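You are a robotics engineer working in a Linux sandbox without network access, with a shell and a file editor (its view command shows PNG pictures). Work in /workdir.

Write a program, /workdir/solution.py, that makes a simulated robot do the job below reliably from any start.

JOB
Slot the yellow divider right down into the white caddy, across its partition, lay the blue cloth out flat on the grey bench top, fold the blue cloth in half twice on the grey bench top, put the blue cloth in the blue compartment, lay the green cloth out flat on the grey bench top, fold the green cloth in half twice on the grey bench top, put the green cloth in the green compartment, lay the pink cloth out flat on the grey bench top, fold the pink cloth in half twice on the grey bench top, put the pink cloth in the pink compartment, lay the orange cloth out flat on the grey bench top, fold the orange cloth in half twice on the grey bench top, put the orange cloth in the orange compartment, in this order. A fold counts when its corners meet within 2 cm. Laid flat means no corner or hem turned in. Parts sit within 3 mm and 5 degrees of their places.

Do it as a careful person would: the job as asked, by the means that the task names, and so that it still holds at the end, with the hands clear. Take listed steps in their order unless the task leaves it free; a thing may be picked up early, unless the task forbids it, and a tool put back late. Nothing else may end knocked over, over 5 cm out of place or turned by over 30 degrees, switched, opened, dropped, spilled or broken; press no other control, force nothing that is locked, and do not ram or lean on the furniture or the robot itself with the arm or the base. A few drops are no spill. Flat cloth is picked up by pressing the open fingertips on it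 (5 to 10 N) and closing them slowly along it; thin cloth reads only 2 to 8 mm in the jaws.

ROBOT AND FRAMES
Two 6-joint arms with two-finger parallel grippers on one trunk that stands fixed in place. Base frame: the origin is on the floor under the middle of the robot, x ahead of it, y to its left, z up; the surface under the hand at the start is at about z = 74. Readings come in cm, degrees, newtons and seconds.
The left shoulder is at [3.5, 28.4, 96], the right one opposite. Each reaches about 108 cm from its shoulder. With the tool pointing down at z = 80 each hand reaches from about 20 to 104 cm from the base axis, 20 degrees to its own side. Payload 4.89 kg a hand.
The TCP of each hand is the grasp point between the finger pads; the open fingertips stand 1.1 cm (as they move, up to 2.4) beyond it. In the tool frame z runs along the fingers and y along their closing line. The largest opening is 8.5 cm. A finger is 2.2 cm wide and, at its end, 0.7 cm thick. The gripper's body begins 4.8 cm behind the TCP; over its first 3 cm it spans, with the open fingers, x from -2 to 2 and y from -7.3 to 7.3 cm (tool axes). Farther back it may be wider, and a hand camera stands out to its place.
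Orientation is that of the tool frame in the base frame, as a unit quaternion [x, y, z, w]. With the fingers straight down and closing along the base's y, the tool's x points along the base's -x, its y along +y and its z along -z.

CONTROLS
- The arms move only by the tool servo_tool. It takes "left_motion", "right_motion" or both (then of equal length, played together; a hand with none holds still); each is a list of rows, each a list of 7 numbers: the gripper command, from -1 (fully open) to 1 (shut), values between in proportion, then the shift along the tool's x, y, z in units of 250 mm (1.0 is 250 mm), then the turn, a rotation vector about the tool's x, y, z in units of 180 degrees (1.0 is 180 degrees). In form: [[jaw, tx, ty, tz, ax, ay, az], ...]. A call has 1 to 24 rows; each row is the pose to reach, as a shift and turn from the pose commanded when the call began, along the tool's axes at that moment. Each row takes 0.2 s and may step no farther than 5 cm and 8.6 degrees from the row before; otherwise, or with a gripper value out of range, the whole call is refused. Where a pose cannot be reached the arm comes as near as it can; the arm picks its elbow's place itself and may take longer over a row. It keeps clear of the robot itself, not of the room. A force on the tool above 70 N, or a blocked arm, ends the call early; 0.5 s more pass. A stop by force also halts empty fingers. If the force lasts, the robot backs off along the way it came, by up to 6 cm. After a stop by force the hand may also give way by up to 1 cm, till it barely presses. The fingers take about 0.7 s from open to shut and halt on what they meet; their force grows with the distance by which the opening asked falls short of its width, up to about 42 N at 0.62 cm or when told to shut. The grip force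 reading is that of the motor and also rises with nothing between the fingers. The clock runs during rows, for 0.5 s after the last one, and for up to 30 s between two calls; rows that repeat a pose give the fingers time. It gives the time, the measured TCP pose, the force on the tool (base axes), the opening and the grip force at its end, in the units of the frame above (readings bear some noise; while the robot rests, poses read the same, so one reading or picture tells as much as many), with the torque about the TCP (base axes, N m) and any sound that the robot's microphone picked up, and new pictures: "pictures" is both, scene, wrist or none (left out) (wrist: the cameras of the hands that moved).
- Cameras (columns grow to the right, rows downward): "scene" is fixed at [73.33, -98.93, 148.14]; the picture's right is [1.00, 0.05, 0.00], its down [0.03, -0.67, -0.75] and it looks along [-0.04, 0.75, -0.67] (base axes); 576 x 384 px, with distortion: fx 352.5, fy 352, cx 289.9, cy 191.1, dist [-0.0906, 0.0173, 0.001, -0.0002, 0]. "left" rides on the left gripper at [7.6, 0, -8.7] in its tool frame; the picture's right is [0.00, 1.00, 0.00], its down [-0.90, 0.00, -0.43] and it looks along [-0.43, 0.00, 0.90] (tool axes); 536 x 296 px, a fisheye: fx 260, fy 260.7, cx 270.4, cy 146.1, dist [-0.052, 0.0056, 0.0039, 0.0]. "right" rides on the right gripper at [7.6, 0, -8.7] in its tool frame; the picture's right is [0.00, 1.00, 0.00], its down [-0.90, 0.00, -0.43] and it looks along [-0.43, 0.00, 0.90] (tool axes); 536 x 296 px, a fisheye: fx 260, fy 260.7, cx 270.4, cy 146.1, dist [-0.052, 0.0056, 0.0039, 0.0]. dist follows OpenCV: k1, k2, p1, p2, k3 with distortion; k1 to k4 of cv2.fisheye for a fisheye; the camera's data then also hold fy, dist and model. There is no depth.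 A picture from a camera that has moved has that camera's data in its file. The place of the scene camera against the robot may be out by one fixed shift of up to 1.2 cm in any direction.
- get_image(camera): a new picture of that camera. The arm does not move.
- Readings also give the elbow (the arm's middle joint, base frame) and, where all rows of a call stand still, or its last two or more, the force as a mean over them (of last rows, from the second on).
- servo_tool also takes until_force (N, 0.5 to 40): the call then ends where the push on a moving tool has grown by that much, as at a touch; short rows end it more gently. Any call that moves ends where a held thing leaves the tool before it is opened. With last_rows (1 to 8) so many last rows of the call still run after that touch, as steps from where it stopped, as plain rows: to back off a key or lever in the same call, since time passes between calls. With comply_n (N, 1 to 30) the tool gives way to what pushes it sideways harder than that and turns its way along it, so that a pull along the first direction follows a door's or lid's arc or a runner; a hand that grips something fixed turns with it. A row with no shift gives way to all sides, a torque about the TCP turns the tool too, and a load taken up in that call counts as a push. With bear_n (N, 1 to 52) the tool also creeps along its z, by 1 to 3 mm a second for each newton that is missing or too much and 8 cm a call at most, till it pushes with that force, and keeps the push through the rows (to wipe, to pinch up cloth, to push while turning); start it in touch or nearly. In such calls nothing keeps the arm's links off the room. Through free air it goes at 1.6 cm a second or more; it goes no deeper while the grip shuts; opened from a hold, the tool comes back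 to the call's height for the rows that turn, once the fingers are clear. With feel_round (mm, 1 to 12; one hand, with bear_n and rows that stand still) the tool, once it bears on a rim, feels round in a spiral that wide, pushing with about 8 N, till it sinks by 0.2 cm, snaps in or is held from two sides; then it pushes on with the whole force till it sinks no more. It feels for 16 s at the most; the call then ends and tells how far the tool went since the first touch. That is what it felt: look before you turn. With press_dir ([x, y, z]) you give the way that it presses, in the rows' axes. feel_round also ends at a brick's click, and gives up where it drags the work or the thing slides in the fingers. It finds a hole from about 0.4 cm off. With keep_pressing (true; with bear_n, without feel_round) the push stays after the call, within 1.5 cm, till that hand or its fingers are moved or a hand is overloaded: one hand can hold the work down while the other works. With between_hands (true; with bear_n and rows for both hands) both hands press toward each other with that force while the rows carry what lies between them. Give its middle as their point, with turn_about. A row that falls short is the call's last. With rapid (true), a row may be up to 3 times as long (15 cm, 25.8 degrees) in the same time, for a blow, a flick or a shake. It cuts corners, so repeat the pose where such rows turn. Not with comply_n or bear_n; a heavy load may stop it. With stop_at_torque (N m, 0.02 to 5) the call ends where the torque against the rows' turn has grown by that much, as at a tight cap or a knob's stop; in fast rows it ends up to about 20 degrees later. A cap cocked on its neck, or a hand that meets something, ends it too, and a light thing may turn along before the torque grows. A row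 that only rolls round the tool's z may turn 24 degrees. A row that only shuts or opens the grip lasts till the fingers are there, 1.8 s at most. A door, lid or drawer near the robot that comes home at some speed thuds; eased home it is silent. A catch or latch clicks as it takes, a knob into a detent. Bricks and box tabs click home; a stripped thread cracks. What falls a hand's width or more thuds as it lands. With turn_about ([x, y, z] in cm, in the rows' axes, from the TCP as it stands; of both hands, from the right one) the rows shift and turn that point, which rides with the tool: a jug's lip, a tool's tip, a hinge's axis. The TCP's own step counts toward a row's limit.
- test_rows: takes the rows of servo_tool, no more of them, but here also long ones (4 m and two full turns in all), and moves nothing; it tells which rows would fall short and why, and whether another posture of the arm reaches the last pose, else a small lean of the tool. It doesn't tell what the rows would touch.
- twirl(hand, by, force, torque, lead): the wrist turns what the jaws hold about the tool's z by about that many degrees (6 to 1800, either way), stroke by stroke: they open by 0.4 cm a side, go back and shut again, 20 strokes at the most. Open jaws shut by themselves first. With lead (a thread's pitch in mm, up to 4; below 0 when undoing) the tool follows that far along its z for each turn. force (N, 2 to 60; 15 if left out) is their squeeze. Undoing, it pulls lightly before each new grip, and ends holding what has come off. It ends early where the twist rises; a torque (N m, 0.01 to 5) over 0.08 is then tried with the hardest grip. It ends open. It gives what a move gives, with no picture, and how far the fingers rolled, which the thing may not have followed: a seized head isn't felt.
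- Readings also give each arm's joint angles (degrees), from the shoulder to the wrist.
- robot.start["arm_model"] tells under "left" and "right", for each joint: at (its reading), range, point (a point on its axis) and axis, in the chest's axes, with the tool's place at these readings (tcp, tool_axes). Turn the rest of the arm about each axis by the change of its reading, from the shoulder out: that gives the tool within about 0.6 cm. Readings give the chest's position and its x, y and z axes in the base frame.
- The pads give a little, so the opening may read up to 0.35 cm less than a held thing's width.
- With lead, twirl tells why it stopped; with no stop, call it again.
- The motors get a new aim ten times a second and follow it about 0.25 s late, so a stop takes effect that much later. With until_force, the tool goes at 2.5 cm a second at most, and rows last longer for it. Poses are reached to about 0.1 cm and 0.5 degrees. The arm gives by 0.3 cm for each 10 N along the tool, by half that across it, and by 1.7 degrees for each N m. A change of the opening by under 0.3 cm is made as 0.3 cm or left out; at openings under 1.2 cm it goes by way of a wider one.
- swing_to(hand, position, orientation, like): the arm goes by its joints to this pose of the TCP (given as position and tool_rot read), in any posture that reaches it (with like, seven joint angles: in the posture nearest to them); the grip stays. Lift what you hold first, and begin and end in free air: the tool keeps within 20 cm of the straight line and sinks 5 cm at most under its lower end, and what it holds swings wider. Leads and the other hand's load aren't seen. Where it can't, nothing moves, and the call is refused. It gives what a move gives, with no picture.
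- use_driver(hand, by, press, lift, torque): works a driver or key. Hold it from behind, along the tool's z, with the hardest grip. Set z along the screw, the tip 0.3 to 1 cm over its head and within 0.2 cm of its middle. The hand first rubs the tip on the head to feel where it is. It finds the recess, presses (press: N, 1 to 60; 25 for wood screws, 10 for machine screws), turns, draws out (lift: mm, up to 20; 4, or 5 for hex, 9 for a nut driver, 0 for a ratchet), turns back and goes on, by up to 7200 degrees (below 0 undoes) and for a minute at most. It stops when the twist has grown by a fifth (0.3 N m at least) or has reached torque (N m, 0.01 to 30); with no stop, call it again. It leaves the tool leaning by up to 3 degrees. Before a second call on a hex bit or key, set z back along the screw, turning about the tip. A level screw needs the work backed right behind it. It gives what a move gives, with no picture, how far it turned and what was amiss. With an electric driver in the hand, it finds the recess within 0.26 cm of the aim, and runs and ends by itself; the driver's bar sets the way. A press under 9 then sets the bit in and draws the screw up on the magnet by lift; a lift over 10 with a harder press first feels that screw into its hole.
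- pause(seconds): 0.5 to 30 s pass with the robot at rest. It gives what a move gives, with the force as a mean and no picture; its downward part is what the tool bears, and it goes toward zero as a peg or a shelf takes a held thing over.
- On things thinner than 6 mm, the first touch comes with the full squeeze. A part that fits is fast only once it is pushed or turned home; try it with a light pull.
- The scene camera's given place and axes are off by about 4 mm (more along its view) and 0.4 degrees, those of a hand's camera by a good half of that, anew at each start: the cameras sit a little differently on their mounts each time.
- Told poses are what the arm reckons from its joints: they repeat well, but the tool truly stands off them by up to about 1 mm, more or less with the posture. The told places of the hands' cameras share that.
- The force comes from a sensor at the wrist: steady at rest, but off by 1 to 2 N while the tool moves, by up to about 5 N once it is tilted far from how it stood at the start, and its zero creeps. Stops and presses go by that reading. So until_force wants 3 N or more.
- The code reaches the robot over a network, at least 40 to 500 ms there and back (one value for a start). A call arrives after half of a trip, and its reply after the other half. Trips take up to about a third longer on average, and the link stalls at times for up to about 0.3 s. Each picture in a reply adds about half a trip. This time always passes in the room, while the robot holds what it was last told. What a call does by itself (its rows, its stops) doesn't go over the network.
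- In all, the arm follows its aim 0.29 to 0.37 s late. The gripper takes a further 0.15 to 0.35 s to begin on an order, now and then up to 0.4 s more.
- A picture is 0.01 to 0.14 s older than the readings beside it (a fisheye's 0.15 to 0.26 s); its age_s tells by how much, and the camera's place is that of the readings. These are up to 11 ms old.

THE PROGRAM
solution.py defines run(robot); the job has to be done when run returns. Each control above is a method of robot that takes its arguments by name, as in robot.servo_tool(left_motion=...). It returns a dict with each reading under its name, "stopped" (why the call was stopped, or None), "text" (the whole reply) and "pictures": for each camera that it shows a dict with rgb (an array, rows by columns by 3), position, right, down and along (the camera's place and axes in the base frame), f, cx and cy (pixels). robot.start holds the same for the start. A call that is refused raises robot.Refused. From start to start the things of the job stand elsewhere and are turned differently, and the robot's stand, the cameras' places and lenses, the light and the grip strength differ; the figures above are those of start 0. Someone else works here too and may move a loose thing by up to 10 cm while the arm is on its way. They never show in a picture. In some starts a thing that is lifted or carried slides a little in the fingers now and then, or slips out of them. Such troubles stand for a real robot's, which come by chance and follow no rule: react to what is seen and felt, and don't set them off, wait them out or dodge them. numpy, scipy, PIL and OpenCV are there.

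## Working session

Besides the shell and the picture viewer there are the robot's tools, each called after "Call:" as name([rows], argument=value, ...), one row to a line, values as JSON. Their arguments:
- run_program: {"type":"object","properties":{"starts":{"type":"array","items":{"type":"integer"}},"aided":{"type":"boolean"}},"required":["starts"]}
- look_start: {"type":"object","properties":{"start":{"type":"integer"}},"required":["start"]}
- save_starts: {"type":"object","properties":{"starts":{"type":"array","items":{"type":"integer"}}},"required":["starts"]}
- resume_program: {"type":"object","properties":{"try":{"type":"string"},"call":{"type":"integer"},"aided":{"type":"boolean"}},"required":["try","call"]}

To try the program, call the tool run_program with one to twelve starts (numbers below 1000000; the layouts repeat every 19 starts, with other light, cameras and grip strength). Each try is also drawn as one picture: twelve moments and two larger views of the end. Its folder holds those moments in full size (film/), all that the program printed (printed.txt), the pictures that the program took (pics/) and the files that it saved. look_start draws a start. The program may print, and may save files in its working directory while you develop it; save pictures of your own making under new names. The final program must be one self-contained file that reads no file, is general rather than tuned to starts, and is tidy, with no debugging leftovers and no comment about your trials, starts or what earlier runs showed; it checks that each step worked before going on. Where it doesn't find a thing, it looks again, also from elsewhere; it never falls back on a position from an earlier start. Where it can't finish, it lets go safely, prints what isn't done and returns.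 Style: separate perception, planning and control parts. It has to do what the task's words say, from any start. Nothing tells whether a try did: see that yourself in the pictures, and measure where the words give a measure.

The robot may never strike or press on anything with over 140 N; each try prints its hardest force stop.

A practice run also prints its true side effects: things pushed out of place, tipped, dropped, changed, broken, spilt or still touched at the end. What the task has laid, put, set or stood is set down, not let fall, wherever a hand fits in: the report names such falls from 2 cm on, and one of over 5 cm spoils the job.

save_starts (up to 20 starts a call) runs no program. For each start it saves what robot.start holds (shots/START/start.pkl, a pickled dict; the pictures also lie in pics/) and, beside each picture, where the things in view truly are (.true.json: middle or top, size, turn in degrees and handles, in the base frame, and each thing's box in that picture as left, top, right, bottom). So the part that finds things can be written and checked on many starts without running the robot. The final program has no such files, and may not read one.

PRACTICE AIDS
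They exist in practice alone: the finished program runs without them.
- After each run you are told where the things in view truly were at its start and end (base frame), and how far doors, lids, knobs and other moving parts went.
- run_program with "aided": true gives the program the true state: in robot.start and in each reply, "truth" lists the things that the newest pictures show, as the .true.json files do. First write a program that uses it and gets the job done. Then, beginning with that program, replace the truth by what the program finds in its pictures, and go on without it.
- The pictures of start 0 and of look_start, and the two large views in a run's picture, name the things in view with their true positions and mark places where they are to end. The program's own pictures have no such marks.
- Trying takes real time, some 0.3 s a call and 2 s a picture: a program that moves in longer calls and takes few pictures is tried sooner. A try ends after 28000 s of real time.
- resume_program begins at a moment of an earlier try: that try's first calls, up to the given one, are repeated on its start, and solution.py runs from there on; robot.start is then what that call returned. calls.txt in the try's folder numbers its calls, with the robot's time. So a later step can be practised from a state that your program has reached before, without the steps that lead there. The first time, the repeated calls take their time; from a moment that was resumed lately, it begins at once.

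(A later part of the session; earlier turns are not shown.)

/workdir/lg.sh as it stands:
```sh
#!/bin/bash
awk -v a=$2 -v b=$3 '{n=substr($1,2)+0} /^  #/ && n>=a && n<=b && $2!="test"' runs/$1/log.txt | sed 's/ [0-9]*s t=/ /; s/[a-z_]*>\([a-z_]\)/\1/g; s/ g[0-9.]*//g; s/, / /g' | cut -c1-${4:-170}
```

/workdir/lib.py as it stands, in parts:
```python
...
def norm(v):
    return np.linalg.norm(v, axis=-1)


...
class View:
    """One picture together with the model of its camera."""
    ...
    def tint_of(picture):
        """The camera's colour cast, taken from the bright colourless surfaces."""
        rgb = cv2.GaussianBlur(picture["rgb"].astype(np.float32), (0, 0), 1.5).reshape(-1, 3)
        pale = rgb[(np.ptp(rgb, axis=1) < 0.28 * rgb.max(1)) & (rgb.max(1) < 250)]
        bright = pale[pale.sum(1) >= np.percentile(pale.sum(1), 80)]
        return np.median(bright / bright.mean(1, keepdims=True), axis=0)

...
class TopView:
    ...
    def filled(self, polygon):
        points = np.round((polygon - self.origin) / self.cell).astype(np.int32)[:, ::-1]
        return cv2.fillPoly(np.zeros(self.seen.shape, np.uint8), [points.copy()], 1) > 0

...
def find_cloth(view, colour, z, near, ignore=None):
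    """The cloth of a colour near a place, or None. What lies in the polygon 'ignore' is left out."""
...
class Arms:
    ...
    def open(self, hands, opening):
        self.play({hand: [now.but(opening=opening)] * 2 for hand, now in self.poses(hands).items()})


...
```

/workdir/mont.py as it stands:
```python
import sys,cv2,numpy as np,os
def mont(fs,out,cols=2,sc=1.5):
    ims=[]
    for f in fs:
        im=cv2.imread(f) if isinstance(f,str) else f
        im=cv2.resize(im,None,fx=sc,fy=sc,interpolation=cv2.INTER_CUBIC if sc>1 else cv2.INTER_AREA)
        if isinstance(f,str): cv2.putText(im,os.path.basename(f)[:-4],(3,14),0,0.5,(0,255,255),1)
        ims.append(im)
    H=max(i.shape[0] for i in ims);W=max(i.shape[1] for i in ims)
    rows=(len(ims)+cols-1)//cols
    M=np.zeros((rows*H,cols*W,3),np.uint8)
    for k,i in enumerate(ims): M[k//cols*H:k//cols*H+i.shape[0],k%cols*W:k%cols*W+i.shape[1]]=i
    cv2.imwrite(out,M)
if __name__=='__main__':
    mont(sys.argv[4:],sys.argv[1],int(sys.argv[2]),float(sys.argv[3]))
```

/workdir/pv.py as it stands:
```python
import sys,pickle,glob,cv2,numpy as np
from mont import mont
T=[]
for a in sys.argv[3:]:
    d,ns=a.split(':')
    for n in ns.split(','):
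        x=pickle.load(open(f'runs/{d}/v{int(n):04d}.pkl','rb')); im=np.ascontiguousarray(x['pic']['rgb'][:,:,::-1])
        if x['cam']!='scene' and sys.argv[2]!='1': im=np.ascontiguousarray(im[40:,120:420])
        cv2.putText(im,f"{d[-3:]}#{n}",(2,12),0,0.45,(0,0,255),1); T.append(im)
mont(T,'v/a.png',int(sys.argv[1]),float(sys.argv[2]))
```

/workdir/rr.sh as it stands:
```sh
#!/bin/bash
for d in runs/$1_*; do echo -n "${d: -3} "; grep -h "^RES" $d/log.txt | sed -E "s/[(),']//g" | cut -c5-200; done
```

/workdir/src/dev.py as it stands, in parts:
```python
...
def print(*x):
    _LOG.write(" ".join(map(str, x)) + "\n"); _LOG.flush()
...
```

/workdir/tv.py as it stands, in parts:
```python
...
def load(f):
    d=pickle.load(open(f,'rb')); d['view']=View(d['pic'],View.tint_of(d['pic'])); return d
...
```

```bash
cd /workdir && for r in 033 034; do echo == $r; ./rr.sh $r | cut -c1-150 | grep -v "^    " ; done; ls runs/037_start215 | head -30; ./lg.sh 037_start215 52 63; sed -n 1,200p src/e21.py | grep -n "b =\|k =\|bite\|VAR" | head
```

```text
== 033
209 0/3.0 56 T40 s9 [0.1 0.3] 0.35/0.41 0.35/0.35 MAX 1.9 long[0.1 1.8 1.8] lat[0.0 0.5 0.8] z[1.9 2.2 0.4 0.5] E-0.6 top 2.2
211 0/4.0 55 T40 s9 [0.1 0.2] 0.41/0.36 0.41/0.32 MAX 3.1 long[-2.5 0.4 0.6] lat[1.5 1.5 2.0] z[1.3 2.6 0.7 0.8] E-0.3 top 2.9
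212 45/3.6 50 T40 s12 [0.9 1.7] 0.24/0.29 0.24/0.29 MAX 1.9 long[-1.6 0.3 -0.1] lat[0.1 -0.2 0.1] z[0.7 0.8 0.1 0.2] E-0.3 top 1.7
213 0/3.0 55 T40 s9 [0.1 0.3] 0.48/0.41 0.43/0.36 MAX 2.6 long[-1.1 1.3 1.4] lat[-0.3 -0.2 0.3] z[1.9 2.0 0.3 0.4] E-0.4 top 2.0
215 45/2.8 57 T10 s6 [0.7 0.9] 0.20/0.15 0.20/0.15 MAX 2.2 long[-1.4 0.8 0.2] lat[-0.6 -0.1 0.1] z[1.0 1.0 0.1 0.8] E-0.2 top 2.1
216 0/4.0 55 T40 s9 [0.1 0.4] 0.40/0.40 0.40/0.40 MAX 2.5 long[-1.5 0.8 1.0] lat[-0.3 -0.1 0.2] z[1.9 2.0 0.2 0.3] E-0.5 top 2.0
218 45/3.6 61 T40 s9 [0.8 0.9] 0.28/0.28 0.28/0.28 MAX 2.7 long[-0.7 1.6 -1.0] lat[-0.5 0.6 -0.1] z[2.4 2.1 0.1 0.2] E0.4 top 2.4
220 0/3.0 56 T40 s9 [0.1 1.5] 0.44/0.48 0.44/0.48 MAX 2.2 long[-1.7 0.2 0.5] lat[0.6 0.5 1.0] z[1.2 1.9 0.1 0.2] E-0.4 top 2.0
222 45/2.8 57 T10 s9 [0.9 1.5] 0.23/0.23 0.23/0.23 MAX 10.7 long[-10.0 -1.2 -1.6] lat[-3.5 0.6 0.7] z[1.2 1.7 0.1 0.3] E0.5 top 3.6
226 0/4.0 60 T25 s9 [0.9 1.0] 0.37/0.33 0.37/0.33 MAX 2.4 long[-0.4 2.0 1.9] lat[-0.0 -0.3 0.1] z[1.8 2.0 0.3 0.5] E-0.4 top 2.0
227 45/3.6 57 T10 s9 [1.0 1.5] 0.21/0.27 0.21/0.27 MAX 11.4 long[-10.7 -0.0 -0.7] lat[-3.2 0.6 1.0] z[0.9 2.0 0.1 0.2] E1.3 top 3.5
229 45/2.8 57 T10 s9 [1.0 1.2] 0.21/0.29 0.21/0.23 MAX 12.6 long[-9.0 0.8 0.6] lat[-7.2 0.8 0.9] z[2.0 2.1 0.1 0.4] E-0.2 top 4.0
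 "solution.py" line 1278 in choose     raise Trouble"the arms cannot get at it" <run_path>.Trouble: the arms cannot get at it 
== 034
209 F 56 T40 0.41/0.23 M 1.0 1.7 [-0.5 0.2 0.2][-0.2 0.3 0.6] z[1.6 1.3 0.2 0.1] E-0.4 top 1.8
211 F 55 T40 0.41/0.41 M 1.3 2.0 [-0.7 -0.4 0.3][-0.2 -0.8 0.4] z[1.9 1.7 0.2 0.1] E-0.5 top 1.9
212 F 55 T40 0.44/0.44 M 3.2 3.3 [2.3 3.1 -0.1][-0.6 0.4 0.2] z[0.4 0.8 0.2 0.1] E0.3 top 2.0
213 F 55 T40 0.43/0.32 M 0.9 1.7 [-0.8 -0.3 -0.1][-0.1 -0.1 0.2] z[1.7 1.4 0.4 0.2] E-0.5 top 1.7
215 F 57 T40 0.80/0.76 M 1.2 2.0 [-1.1 -0.4 0.1][0.4 0.2 0.5] z[1.8 1.6 0.3 0.2] E-0.5 top 1.8
216 F 55 T40 0.43/0.29 M 1.1 1.8 [-1.1 -0.1 -0.1][0.2 0.3 0.3] z[1.8 1.3 0.5 0.4] E-0.5 top 1.8
218 F 55 T25 0.96/0.44 M 1.4 1.8 [0.8 1.4 0.1][0.1 0.2 0.3] z[1.7 1.3 0.2 0.1] E-0.3 top 1.9
220 F 61 T40 0.44/0.81 M 1.1 1.8 [-0.7 0.3 0.3][0.0 -0.3 0.3] z[1.7 0.6 0.2 0.1] E-0.4 top 1.7
222   File "solution.py" line 1643 in lay_flat     raise Trouble"it would not lie flat" <run_path>.Trouble: it would not lie flat 
226   File "solution.py" line 1643 in lay_flat     raise Trouble"it would not lie flat" <run_path>.Trouble: it would not lie flat 
227 F 56 T40 0.88/0.48 M 1.6 2.2 [-1.5 -0.5 0.2][0.3 0.1 0.1] z[1.7 0.4 0.2 0.1] E0.2 top 1.8
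229 F 57 T40 0.57/0.44 M 1.1 1.7 [-0.6 -0.0 0.1][-0.6 -0.4 0.3] z[1.8 1.6 0.5 0.3] E-0.1 top 1.8
calls.txt
edge75.pk
film
film.png
log.txt
pics
printed.txt
solution.py
v0001.pkl
v0003.pkl
v0005.pkl
v0007.pkl
v0009.pkl
v0011.pkl
v0016.pkl
v0028.pkl
v0033.pkl
v0038.pkl
v0048.pkl
v0056.pkl
v0063.pkl
v0068.pkl
v0075.pkl
v0077.pkl
v0081.pkl
v0085.pkl
  #52 131.8 clamp | l [65.57 19.72 76.66] F[0.5 1.4 4.6] w1.36 | r [70.23 11.87 76.67] F[1.6 1.3 3.8] w1.4
  #53 133.9 clamp | l [65.06 19.45 76.69] F[0.94 -0.19 4.91] w0.32 | r [69.67 11.54 76.65] F[-1.64 2.11 2.96] w0.32
  #54 135.1 clamp | l [64.78 19.37 77.86] F[2.1 -2.3 -0.2] w0.32 | r [69.53 11.34 77.87] F[-2.2 4.3 -1.2] w0.32
  #55 136.8 follow | l [59.64 16.31 83.72] F[1.0 -1.1 -0.5] w0.32 | r [64.41 8.36 83.64] F[-2.2 1.6 -1.9] w0.32
  #56 look left
  #57 139.9 lfollow | l [48.34 9.37 77.5] F[0.8 0.0 1.3] w0.32 | r [52.68 1.3 77.51] F[0.3 -3.2 -2.2] w0.32
  #58 141.6 lopen | l [48.36 9.37 77.51] F[-0.13 1.65 1.5] w1.64 | r [52.69 1.31 77.49] F[0.98 -4.68 -1.83] w1.6
  #59 143.1 lay | l [45.12 7.55 79.02] F[0.4 0.7 1.1] w1.64 | r [49.51 -0.43 79.01] F[0.2 -4.4 -2.0] w1.6
  #60 146.4 stfollow | l [51.69 11.24 77.35] F[-0.3 0.6 0.2] w1.64 | r [56.13 3.19 77.41] F[-1.1 0.4 0.2] w1.6
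  #61 149.8 sfollow | l [48.92 9.59 76.39] F[0.2 1.0 1.9] w6.85 | r [53.29 1.85 76.22] F[0.1 -0.7 4.5] w6.85
  #62 153.7 llook_from | l [45.92 50.08 103.75] F[-1.06 0.82 0.13] w8.4 | r [51.68 12.42 93.45] F[-0.7 -0.41 0.55] w8.53
  #63 lllook right
21:    except Stop: print("VAR STOP")
54:    phi, b, stow = v = VARS[OFFS.index(which(robot)) % len(VARS)]; print("VAR", v)
83:        k = int(np.argmax((cloth.frame - cloth.frame.mean(0)) @ open_corner)); front, rear = cloth.frame[k], cloth.frame[k - 2]
93:VARS = [(0, 3.0, "S1"), (45, 2.8, "S2"), (0, 4.0, "S2"), (45, 3.6, "S1")]
```

```bash
cd /workdir && grep -v "^  #" runs/037_start226/log.txt | cut -c1-200 | head -60
```

```text
SEE 16 blue 0.15 | t35 0.35
PLAN 16 [('l', 51.3, 10.1, -144.1, 10.0), ('r', 38.7, 7.8, -11.7, 10.0)] | 2 way180  t10 
W [0.15, 0.18]
SPAN 18
SEE 32 blue 0.15 | t76 0.77
PLAN 32 [('l', 44.0, 27.0, -91.5, 0.0), ('r', 42.6, 6.6, 88.5, 0.0)] | st179/179
SEE 37 blue 0.15 | t88 u1.45 | T [18.3 25.2 23.6 23.6 29.3 34.5] [0.1 0.1 0.4 0.3] 0.92 top2.1
PLAN 37 [('l', 52.7, 28.7, -86.6, 0.0), ('r', 53.8, 9.1, 93.4, 0.0)] | st3
SEE 42 blue 0.15 | t99 u1.52 | T [18.9 25.3 24.3 23.4 29.9 34.8] [0.1 0.1 0.4 0.1] 0.93 top1.6
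PLAN 42 [('l', 56.7, 26.0, -46.9, 0.0), ('r', 59.4, 9.9, 79.7, 0.0)] | st43/-10
SEE 47 blue 0.15 | t110 u0.70 | T [19.7 25.4 24.3 24.5 31.1 35.1] [0.1 0.1 0.4 0.1] 0.94 top1.6
PLAN 47 [('l', 58.7, 27.1, -47.8, 0.0), ('r', 59.7, 9.3, 90.9, 0.0)] | st42/1
SEE 52 blue 0.15 | t122 u0.67 | T [20.1 25.3 24.5 24.4 31.4 35.1] [0.1 0.1 0.4 0.1] 0.95 top1.7
PLAN 52 [('l', 42.5, 8.2, 0.0, 10.0), ('r', 61.9, 9.7, 184.3, 10.0)] | 2 way0   
W [0.18, 0.18]
SPAN 19
RES   File "solution.py", line 1683, in lay_flat     raise Trouble("it would not lie flat") <run_path>.Trouble: it would not lie flat 
```

```bash
cd /workdir && python3 pv.py 4 1.5 037_start215:48,56,63,68 037_start213:41,49,56,61 ; for s in 209 211 212 213 215 216 218 220 222 227 229; do echo -n "$s "; grep "stroke>follow" runs/037_start$s/log.txt | grep "w6\.[78]" | head -1 | cut -d'|' -f2- | sed 's/ g[0-9.]*//g'; done
```

```text
209  l [49.18, 1.51, 76.37] F[0.3, 1.1, 1.6] w6.84 | r [55.48, -4.78, 76.23] F[0.1, 0.5, 1.6] w6.84
211  l [46.77, 5.0, 76.4] F[0.7, 0.8, 2.1] w6.89 | r [50.81, -2.59, 76.19] F[-0.2, 0.1, 2.9] w6.89
212  l [56.74, 1.01, 76.18] F[0.0, 0.6, 1.2] w6.84 | r [52.28, -6.75, 76.47] F[-1.4, -1.3, 1.5] w6.89
213  l [44.24, -0.24, 76.33] F[1.2, -0.4, 2.5] w6.85 | r [48.41, -7.91, 76.18] F[0.8, 0.9, 2.8] w6.87
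215  l [48.92, 9.59, 76.39] F[0.2, 1.0, 1.9] w6.85 | r [53.29, 1.85, 76.22] F[0.1, -0.7, 4.5] w6.85
216  l [53.45, 3.68, 76.31] F[1.0, 1.5, 3.3] w6.88 | r [57.71, -3.92, 76.26] F[0.3, 0.0, 1.3] w6.88
218  l [44.02, 5.48, 76.29] F[0.7, 0.9, 2.3] w6.84 | r [48.45, -2.42, 76.22] F[2.2, 0.4, 2.3] w6.92
220  l [51.44, -0.34, 76.34] F[0.6, 0.7, 2.3] w6.83 | r [55.75, -8.1, 76.18] F[0.5, -0.4, 3.3] w6.88
222  l [53.91, 3.44, 76.45] F[0.1, 0.7, 0.9] w6.8 | r [58.29, -4.3, 76.17] F[-0.2, 1.1, 4.6] w6.8
227  l [60.3, 8.58, 76.25] F[0.4, 0.6, 1.4] w6.85 | r [56.03, 1.13, 76.38] F[0.7, -0.7, 1.8] w6.8
229  l [50.1, 6.72, 76.35] F[1.4, 0.9, 2.0] w6.89 | r [54.4, -0.85, 76.17] F[0.6, 0.3, 4.8] w6.92Traceback (most recent call last):
  File "/workdir/pv.py", line 7, in <module>
    x=pickle.load(open(f'runs/{d}/v{int(n):04d}.pkl','rb')); im=np.ascontiguousarray(x['pic']['rgb'][:,:,::-1])
                  ~~~~^^^^^^^^^^^^^^^^^^^^^^^^^^^^^^^^^^^^
FileNotFoundError: [Errno 2] No such file or directory: 'runs/037_start213/v0041.pkl'
```

View /workdir/v/a.png

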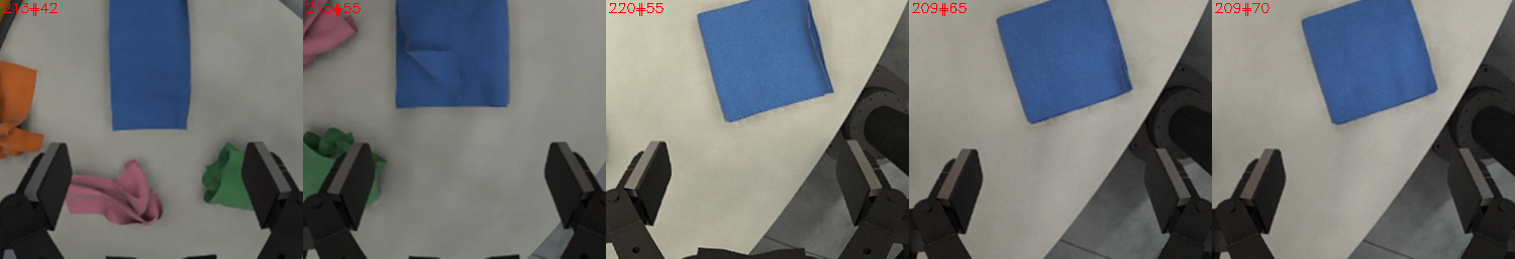

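```bash
cd /workdir && ls runs/037_start213/*.pkl | tail -9 | xargs -n1 basename | tr '\n' ' '; sed -i 's/im\[40:,120:420\]/im[:230,120:420]/' pv.py; python3 pv.py 4 1.3 037_start215:48,56,63,68 037_start213:42,50,56,61
```

```text
v0032.pkl v0042.pkl v0049.pkl v0056.pkl v0061.pkl v0068.pkl v0070.pkl v0074.pkl v0078.pkl Traceback (most recent call last):
  File "/workdir/pv.py", line 7, in <module>
    x=pickle.load(open(f'runs/{d}/v{int(n):04d}.pkl','rb')); im=np.ascontiguousarray(x['pic']['rgb'][:,:,::-1])
                  ~~~~^^^^^^^^^^^^^^^^^^^^^^^^^^^^^^^^^^^^
FileNotFoundError: [Errno 2] No such file or directory: 'runs/037_start213/v0050.pkl'
```

View /workdir/v/a.png

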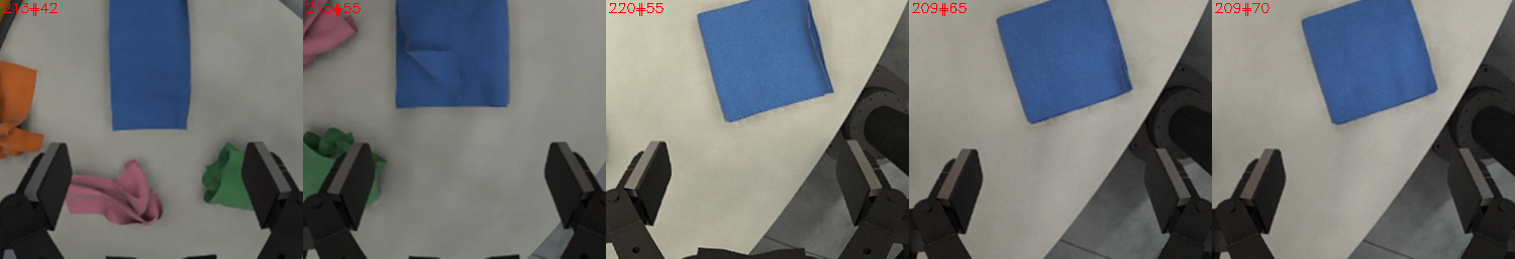

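```bash
cd /workdir && python3 pv.py 4 1.3 037_start215:48,56,63,68 037_start213:42,49,56,61 && cat > t16.py <<'E'
import sys,glob,pickle,numpy as np
np.set_printoptions(precision=1,suppress=True,linewidth=200)
for d in sorted(glob.glob(f'runs/{sys.argv[1]}_*')):
    P=[(f,pickle.load(open(f,'rb'))) for f in sorted(glob.glob(d+'/v*.pkl'))]
    k=[i for i,(f,x) in enumerate(P) if 'first>see>' in x['who'] or x['who'].startswith('see>see_cloth')]
    if not k: continue
    k=k[0]
    print(d[-3:])
    for f,x in P[k:k+3]: print('  ',f[-8:-4],np.array(x['truth']['blue cloth']['own_corners']).ravel()-[0,0,74]*4)
E
python3 t16.py 037 | grep -A3 -E "^(213|215|216|209)"
```

```text
(no output)
```

View /workdir/v/a.png

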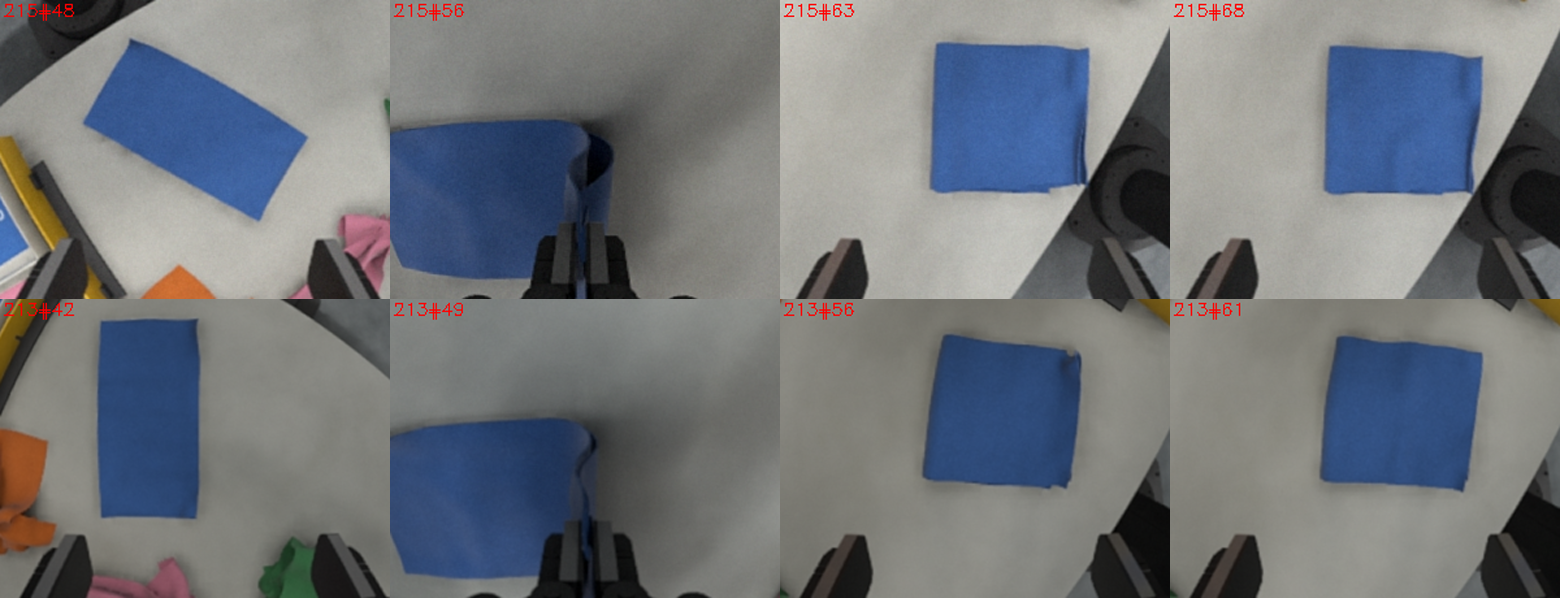

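```bash
cd /workdir && cat > pl2.py <<'E'
import sys,pickle,glob,cv2,numpy as np
from mont import mont
# pl2.py cols scale RUN starts|all idx,idx (negative = from the end)
T=[]
ds=sorted(glob.glob(f'runs/{sys.argv[3]}_*')) if sys.argv[4]=='all' else [f'runs/{sys.argv[3]}_start{s}' for s in sys.argv[4].split(',')]
for d in ds:
    fs=sorted(glob.glob(d+'/v*.pkl'))
    for n in sys.argv[5].split(','):
        f=fs[int(n)]; x=pickle.load(open(f,'rb')); im=np.ascontiguousarray(x['pic']['rgb'][:240,120:420,::-1])
        cv2.putText(im,f"{d[-3:]}#{int(f[-8:-4])}",(2,12),0,0.45,(0,0,255),1); T.append(im)
mont(T,'v/a.png',int(sys.argv[1]),float(sys.argv[2]))
E
python3 pl2.py 4 1.1 037 211,220,227 -4,-3,-2,-1
```

```text
(no output)
```

View /workdir/v/a.png

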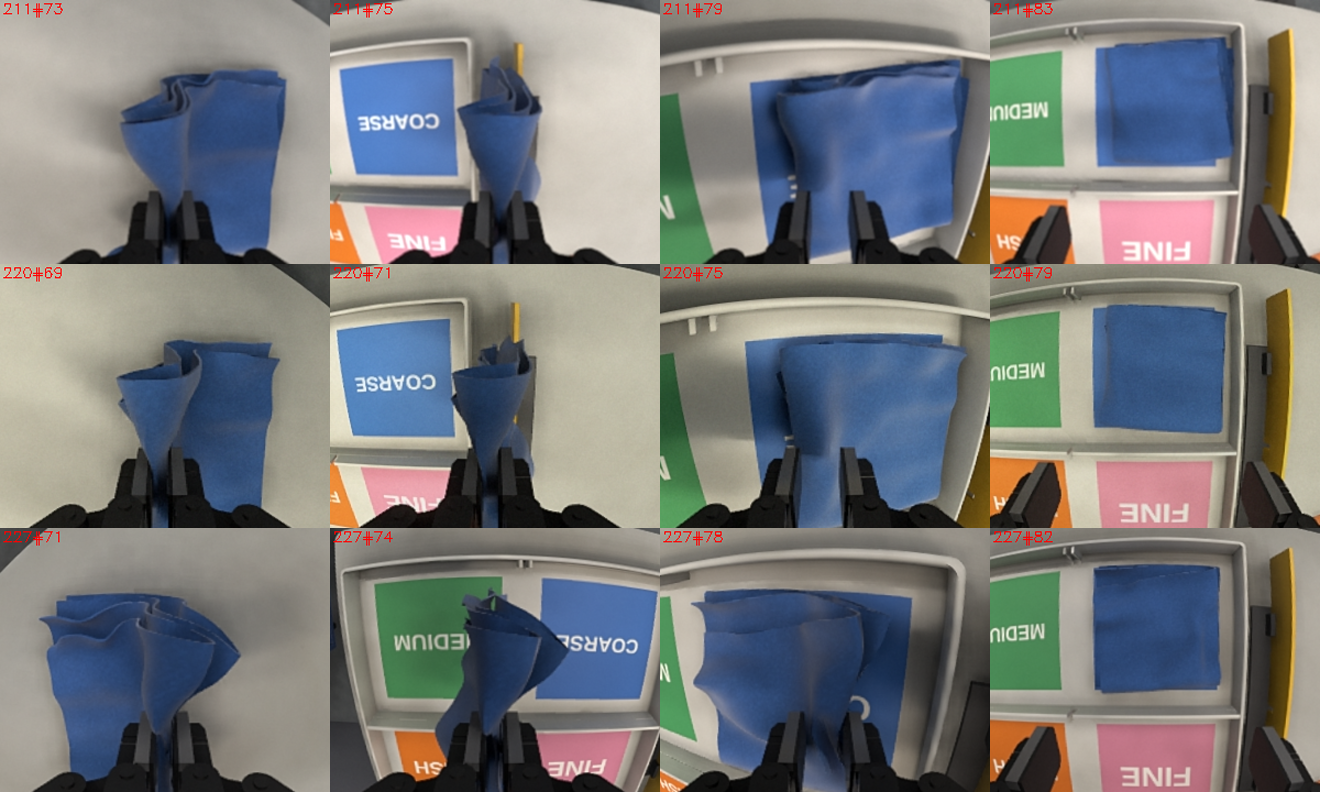

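```bash
cd /workdir && cat rp.py | head -40; grep -n "class TopView" -A48 src/p1_percep.py; grep -n "^CADDY\|^DIVIDER\|^LABEL\|^STAND\|^CLOTH" src/p*.py; grep -h "^RES F" runs/03[56]_*/log.txt | awk '{print $0}' | grep -v "M [01]\." | cut -c1-140
```

```text
import pickle,glob,sys
from lib import *
from mont import mont
def replay(d,upto=10**9):
    fs=[f for f in sorted(glob.glob(f'runs/{d}/v*.pkl')) if int(f[-8:-4])<=upto]; b=BenchMap(); tint={}
    c=np.array(pickle.load(open(fs[0],'rb'))['truth']['white cloth caddy']['centre'])
    b.solids['caddy']=rectangle(c,0,36,36); b.solids['stand']=rectangle(c+[0,21,0],0,*STAND_SIZE)
    for f in fs:
        x=pickle.load(open(f,'rb')); v=View(x['pic'],tint.setdefault(x['cam'],View.tint_of(x['pic'])))
        if 'look_down' in x['who']: b.update(v,74)
    R=Reach(pickle.load(open('shots/0/start.pkl','rb')))
    return b,v,x['truth'],R
def mapim(r,*polys):
    im=np.dstack([np.uint8(255-80*r.hindrance)]*3); im=cv2.resize(im,None,fx=3,fy=3,interpolation=0)
    for p in polys: cv2.polylines(im,[np.int32(((p-r.bench.xy[0,0])/0.5*3+1)[:,::-1])],True,(0,0,255))
    return np.ascontiguousarray(im[150:660,270:780][::-1,::-1])
77:class TopView:
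78-    """A picture redrawn on a level plane; the first index runs along x, the second along y."""
79-
80-    def __init__(self, view, z, centre, half, cell):
81-        self.cell = cell
82-        self.origin = np.asarray(centre, float)[:2] - half
83-        steps = np.arange(int(round(2 * half / cell)) + 1) * cell
84-        self.xy = self.origin + np.stack(np.meshgrid(steps, steps, indexing="ij"), -1)
85-        pixels = view.project(at_height(self.xy, z))
86-        self.seen = view.sees(pixels) & ~view.behind_fingers(pixels)
87-        self.rgb = cv2.GaussianBlur(view.sample(pixels), (0, 0), 0.8) * view.sees(pixels)[..., None]
88-        self.hsv = cv2.cvtColor(self.rgb, cv2.COLOR_RGB2HSV)
89-
90-    def mask(self, colour):
91-        return has_colour(self.hsv, colour)
92-
93-    def read(self, layer, points):
94-        index = np.moveaxis((np.asarray(points) - self.origin) / self.cell, -1, 0)
95-        return ndimage.map_coordinates(layer.astype(np.float32), index, order=1)
96-
97-    def filled(self, polygon):
98-        points = np.round((polygon - self.origin) / self.cell).astype(np.int32)[:, ::-1]
99-        return cv2.fillPoly(np.zeros(self.seen.shape, np.uint8), [points.copy()], 1) > 0
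100-
101-    def outlines(self, mask, least_area):
102-        """The outlines of a mask's patches in the base frame: anticlockwise, the largest first."""
103-        contours, _ = cv2.findContours(mask.astype(np.uint8), cv2.RETR_EXTERNAL, cv2.CHAIN_APPROX_NONE)
104-        found = [self.origin + c[:, 0, ::-1] * self.cell for c in contours
105-                 if cv2.contourArea(c) * self.cell ** 2 >= least_area]
106-        return sorted((p if area(p) > 0 else p[::-1] for p in found), key=area, reverse=True)
107-
108-
109-def area(polygon):
110-    return float(cross(polygon, np.roll(polygon, -1, 0)).sum() / 2)
111-
112-
113-def centroid(polygon):
114-    following = np.roll(polygon, -1, 0)
115-    return ((polygon + following) * cross(polygon, following)[:, None]).sum(0) / (6 * area(polygon))
116-
117-
118-def bounding_box(points):
119-    """Middle, yaw of the long side, length and width of the smallest rectangle round the points."""
120-    centre, (a, b), yaw = cv2.minAreaRect(np.asarray(points, np.float32))
121-    return np.array(centre), (yaw if a >= b else yaw + 90), max(a, b), min(a, b)
122-
123-
124-def depth_inside(polygon, point):
125-    return cv2.pointPolygonTest(np.asarray(polygon, np.float32), (float(point[0]), float(point[1])), True)
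src/p0_head.py:19:CLOTHS = ("blue", "green", "pink", "orange")
src/p0_head.py:27:CADDY_SIDE, CADDY_HEIGHT, CADDY_FLOOR = 34.0, 4.0, 0.45
src/p0_head.py:28:LABEL_SIDE = 13.0
src/p0_head.py:29:LABELS = {"blue": (-8.4, 8.4), "green": (-8.4, -8.4), "pink": (8.4, 8.4), "orange": (8.4, -8.4)}
src/p0_head.py:30:DIVIDER_SIZE = np.array([33.0, 0.4, 5.2])
src/p0_head.py:31:STAND_SIZE = (22.0, 5.0)
src/p0_head.py:32:CLOTH_SIDE = 25.5
src/p1_percep.py:263:DIVIDER_ENDS = np.array([[-13.0, 0.0, 0.0], [13.0, 0.0, 0.0]])
src/p4_clothplan.py:3:DIVIDER_GRIP = np.array([-1.9, 0.0, 2.3])  # beside the middle, so that the fingers clear the partition
RES F 60 T40 0.79/0.15 M 2.0 2.1 [-1.7 -1.0 -0.2][-0.9 -0.3 0.2] z[0.9 1.0 0.1 0.1] E-0.3 top 1.9
```

```bash
cd /workdir && cat > t17.py <<'E'
from rp import *
import os
S=[]
for d in sorted(glob.glob('runs/03[3-7]_*')):
    tint={}
    for f in sorted(glob.glob(d+'/v*.pkl')):
        x=pickle.load(open(f,'rb')); t=tint.setdefault(x['cam'],None)
        if t is None: t=tint[x['cam']]=View.tint_of(x['pic'])
        T=x['truth'].get('blue cloth')
        if 'see_cloth' not in x['who'] or int(f[-8:-4])<45 or T['lies_open']>0.36: continue
        v=View(x['pic'],t); c=find_cloth(v,'blue',74.7,np.array(T['centre'][:2]))
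        if c is None: continue
        q=np.array(T['own_corners']); S.append((d[5:8]+'_'+d[-3:]+'#'+f[-6:-4],norm(q[:,None,:2]-q[:,:2]).max(),c,q))
pickle.dump(S,open('/tmp/S.pk','wb')); print(len(S))
E
python3 t17.py; cat > t18.py <<'E'
from rp import *
S=pickle.load(open('/tmp/S.pk','rb')); R=[]
for n,m,c,q in S:
    L=np.log(c.top.rgb.sum(-1)+1e-3)
    g=ndimage.gaussian_gradient_magnitude(L,1.5)/0.12
    inner=ndimage.binary_erosion(c.top.filled(c.outline),iterations=26)
    sc=np.percentile(g[inner],97)
    im=np.uint8(np.clip(128+(L-np.median(L[inner]))*500,0,255)); i,j=np.int32((c.middle-c.top.origin)/0.12)
    im=np.dstack([im[i-75:i+75,j-75:j+75]]*3).copy(); cv2.putText(im,f"{n} {m:.1f}",(0,10),0,0.38,(0,0,255)); cv2.putText(im,f"{sc:.3f}",(0,146),0,0.38,(0,0,255))
    R.append((sc,m,im))
R.sort(key=lambda r:-r[0]); print([(round(float(a),2),round(float(b),1)) for a,b,_ in R if b>2.2 or a>0.07])
mont([r[2] for r in R[:30]],'v/a.png',10,1)
E
python3 t18.py
```

```text
82
[(0.51, 10.7), (0.46, 3.1), (0.35, 9.5), (0.32, 12.6), (0.29, 1.1), (0.28, 11.4), (0.27, 2.6), (0.21, 3.5), (0.21, 1.9), (0.17, 1.6), (0.17, 2.2), (0.17, 0.6), (0.16, 2.7), (0.16, 2.5), (0.14, 1.7), (0.13, 1.9), (0.13, 2.2), (0.11, 1.6), (0.11, 1.2), (0.11, 1.6), (0.11, 0.7), (0.11, 1.6), (0.1, 1.3), (0.1, 2.7), (0.1, 2.0), (0.1, 2.7), (0.09, 0.8), (0.09, 2.0), (0.09, 1.1), (0.09, 1.8), (0.09, 1.0), (0.09, 1.6), (0.09, 1.2), (0.09, 1.5), (0.09, 2.4), (0.09, 1.2), (0.08, 0.9), (0.08, 0.8), (0.08, 2.2), (0.08, 0.9), (0.08, 3.4), (0.08, 1.1), (0.08, 1.3), (0.08, 1.2), (0.08, 0.9), (0.08, 3.6), (0.08, 3.2), (0.08, 1.1), (0.08, 1.8), (0.07, 1.0), (0.07, 1.1), (0.07, 0.5), (0.07, 1.0), (0.07, 1.0), (0.07, 1.1), (0.07, 1.1), (0.07, 1.1), (0.07, 0.9), (0.07, 0.9), (0.07, 1.9), (0.07, 0.8), (0.07, 1.4)]
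```

View /workdir/v/a.png

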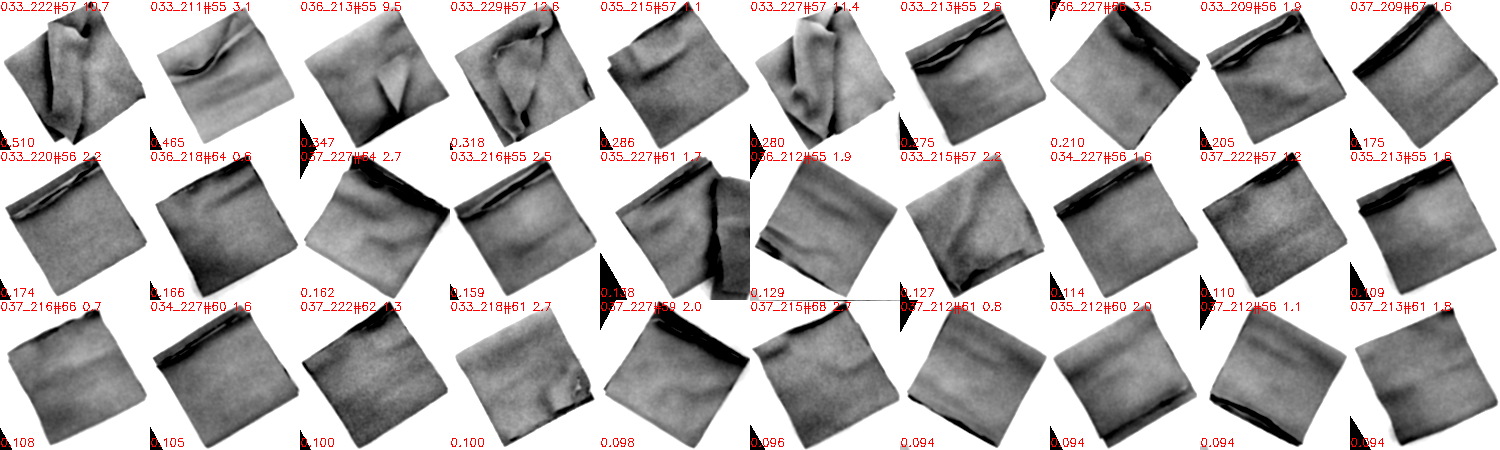

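```bash
cd /workdir && sed -n '/^def trial/,/goal = /p' src/e24.py; ./rr.sh 036 | cut -c1-130 | grep -v "^     *[A-Z][0-9a-z]* [0-9]* 0\.[0-9]* "
```

```text
def trial(robot):
    global BITE, CLAMP_OPENING
    lo, s = prelude(robot); H, A = s.hands, s.arms
    k = OFFS.index(which(robot)); b = (3.5, 2.3, 3.5, 6.1)[k % 4]; S = "DPC"[k % 3]
    doubled = first(s); z = s.reach.bench_z; BITE, CLAMP_OPENING = b, b + 2.1
    f = H.choose(second_folds(doubled, z, s.room())); e = f.track.way; LAY[2] = (corners_of("blue")[:, :2] - doubled.middle) @ e
    open_corner = unit(e - s.laid); oh = min(HANDS, key=lambda h: f.grips[h].xy @ s.laid); out = -s.laid
    H.flip(f); s.note_laid(doubled.middle + 6.4 * e, f); BITE, CLAMP_OPENING = 3.5, 5.6
    cloth = report(s, f"b{b}", open_corner, f"T{f.tilt} w{heading(e):.0f}")
    if S == "D":
        tip = cloth.frame[np.argmax(cloth.frame @ open_corner)]; t = Track(at_height(tip - 4.7 * e - 1.3 * out, z + 0.45), e, {oh: f.track.yaws[oh]})
        pressed(H, t, [3.7, 3.7, 3.2, 2.7, 2.2, 1.8, 1.4, 0, 0]); A.move([t.at(o / 2, 0.2, 0, o) for o in (1.6, 1.6, 2.1, 2.6, 3.1, 3.6, 4.1, 4.6, 4.6)], bear_n=5)
        cloth = report(s, "    d", open_corner)
    goal = Placed(lo.caddy.to_base([*LABELS["blue"], 0]), lo.caddy.yaw); cloth.frame = cloth.frame - 0.4 * e
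209 b3.5 65 T40 w-136 M 0.9 1.8 [-0.9 -0.0 0.0][-0.1 -0.1 0.1] z[1.8 1.4 0.3 0.2] E-0.4 top 1.8
    d 70 M 1.3 1.5 [-1.2 0.1 0.1][0.1 -0.2 0.2] z[1.0 1.2 0.3 0.1] E-0.4 top 1.4
      M 1.5 2.8 [-0.2 0.8 1.1][1.2 0.6 1.0] z[3.2 3.3 1.5 0.7] 3.3
    88 M 1.8 2.5 [0.3 1.4 1.3][1.8 1.1 1.3] z[2.1 2.2 0.5 0.5] 2.2
211 b3.5 55 T40 w-151 M 0.9 1.6 [-0.5 0.4 -0.1][-0.4 -0.0 0.3] z[1.7 1.2 0.4 0.2] E-0.4 top 1.7
      M 1.6 2.0 [1.1 1.5 0.9][-0.2 -0.6 0.0] z[2.6 1.6 1.3 0.9] 3.2
    76 M 1.3 1.7 [0.9 1.2 0.7][0.0 -0.5 0.1] z[2.2 1.4 1.0 0.7] 3.2
212 b6.1 55 T40 w-30 M 1.9 2.2 [-1.5 -0.3 0.4][0.4 -0.2 0.3] z[1.8 2.0 0.7 0.4] E-0.3 top 2.0
    d 60 M 1.5 1.7 [-0.9 0.3 0.5][0.6 -0.2 0.1] z[1.2 1.5 0.5 0.3] E0.0 top 1.7
      M 1.4 2.8 [0.1 0.6 0.9][1.4 0.6 0.8] z[3.3 3.5 2.5 0.9] 3.5
    77 M 1.2 1.7 [-0.2 0.5 0.6][1.2 0.6 0.6] z[1.9 2.2 1.2 0.8] 2.2
213 b3.5 55 T25 w31 M 9.5 9.5 [-7.3 -0.1 -0.1][-5.9 0.3 -0.0] z[0.9 1.6 0.3 0.1] E-0.5 top 2.0
215 b2.3 62 T40 w-152 M 2.2 2.2 [1.2 2.2 0.1][0.2 -0.2 0.0] z[1.6 0.1 0.2 0.1] E0.0 top 1.6
      M 1.9 3.8 [1.5 1.8 0.2][0.1 -0.8 0.2] z[4.2 0.5 1.5 1.2] 4.2
    82 M 2.4 3.1 [2.2 1.6 0.2][0.9 0.7 0.3] z[2.5 0.5 0.8 0.6] 2.5
216  "solution.py" line 1339 in choose     raise Trouble"the arms cannot get at it" <run_path>.Trouble: the arms cannot get at it 
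218 b6.1 64 T40 w-151 M 0.6 1.8 [-0.2 0.4 0.2][-0.1 0.2 0.3] z[1.9 1.4 0.2 0.1] E-0.3 top 1.9
220 b3.5 55 T40 w-135 M 1.4 1.8 [0.9 1.4 0.4][-0.2 0.1 0.4] z[1.6 1.2 0.3 0.1] E-0.3 top 2.0
      M 2.7 3.6 [2.4 2.5 1.7][1.3 0.8 1.0] z[2.8 1.6 0.6 0.5] 2.8
    76 M 3.1 3.5 [2.7 2.7 1.8][1.5 1.0 1.2] z[2.2 1.4 0.5 0.5] 2.6
222  "solution.py" line 1339 in choose     raise Trouble"the arms cannot get at it" <run_path>.Trouble: the arms cannot get at it 
226  "solution.py" line 1339 in choose     raise Trouble"the arms cannot get at it" <run_path>.Trouble: the arms cannot get at it 
227 b6.1 66 T40 w139 M 3.5 3.9 [-2.7 -1.6 0.9][-0.5 -0.1 -0.4] z[2.3 1.9 0.6 0.6] E0.5 top 2.3
      M 2.5 2.9 [-1.5 -0.6 1.0][-0.0 -0.2 -0.5] z[3.3 2.0 1.8 1.5] 3.3
    87 M 2.5 2.7 [-1.5 -0.9 1.0][-0.1 0.1 -0.4] z[2.3 1.5 1.2 0.8] 2.9
229  "solution.py" line 1339 in choose     raise Trouble"the arms cannot get at it" <run_path>.Trouble: the arms cannot get at it 
```

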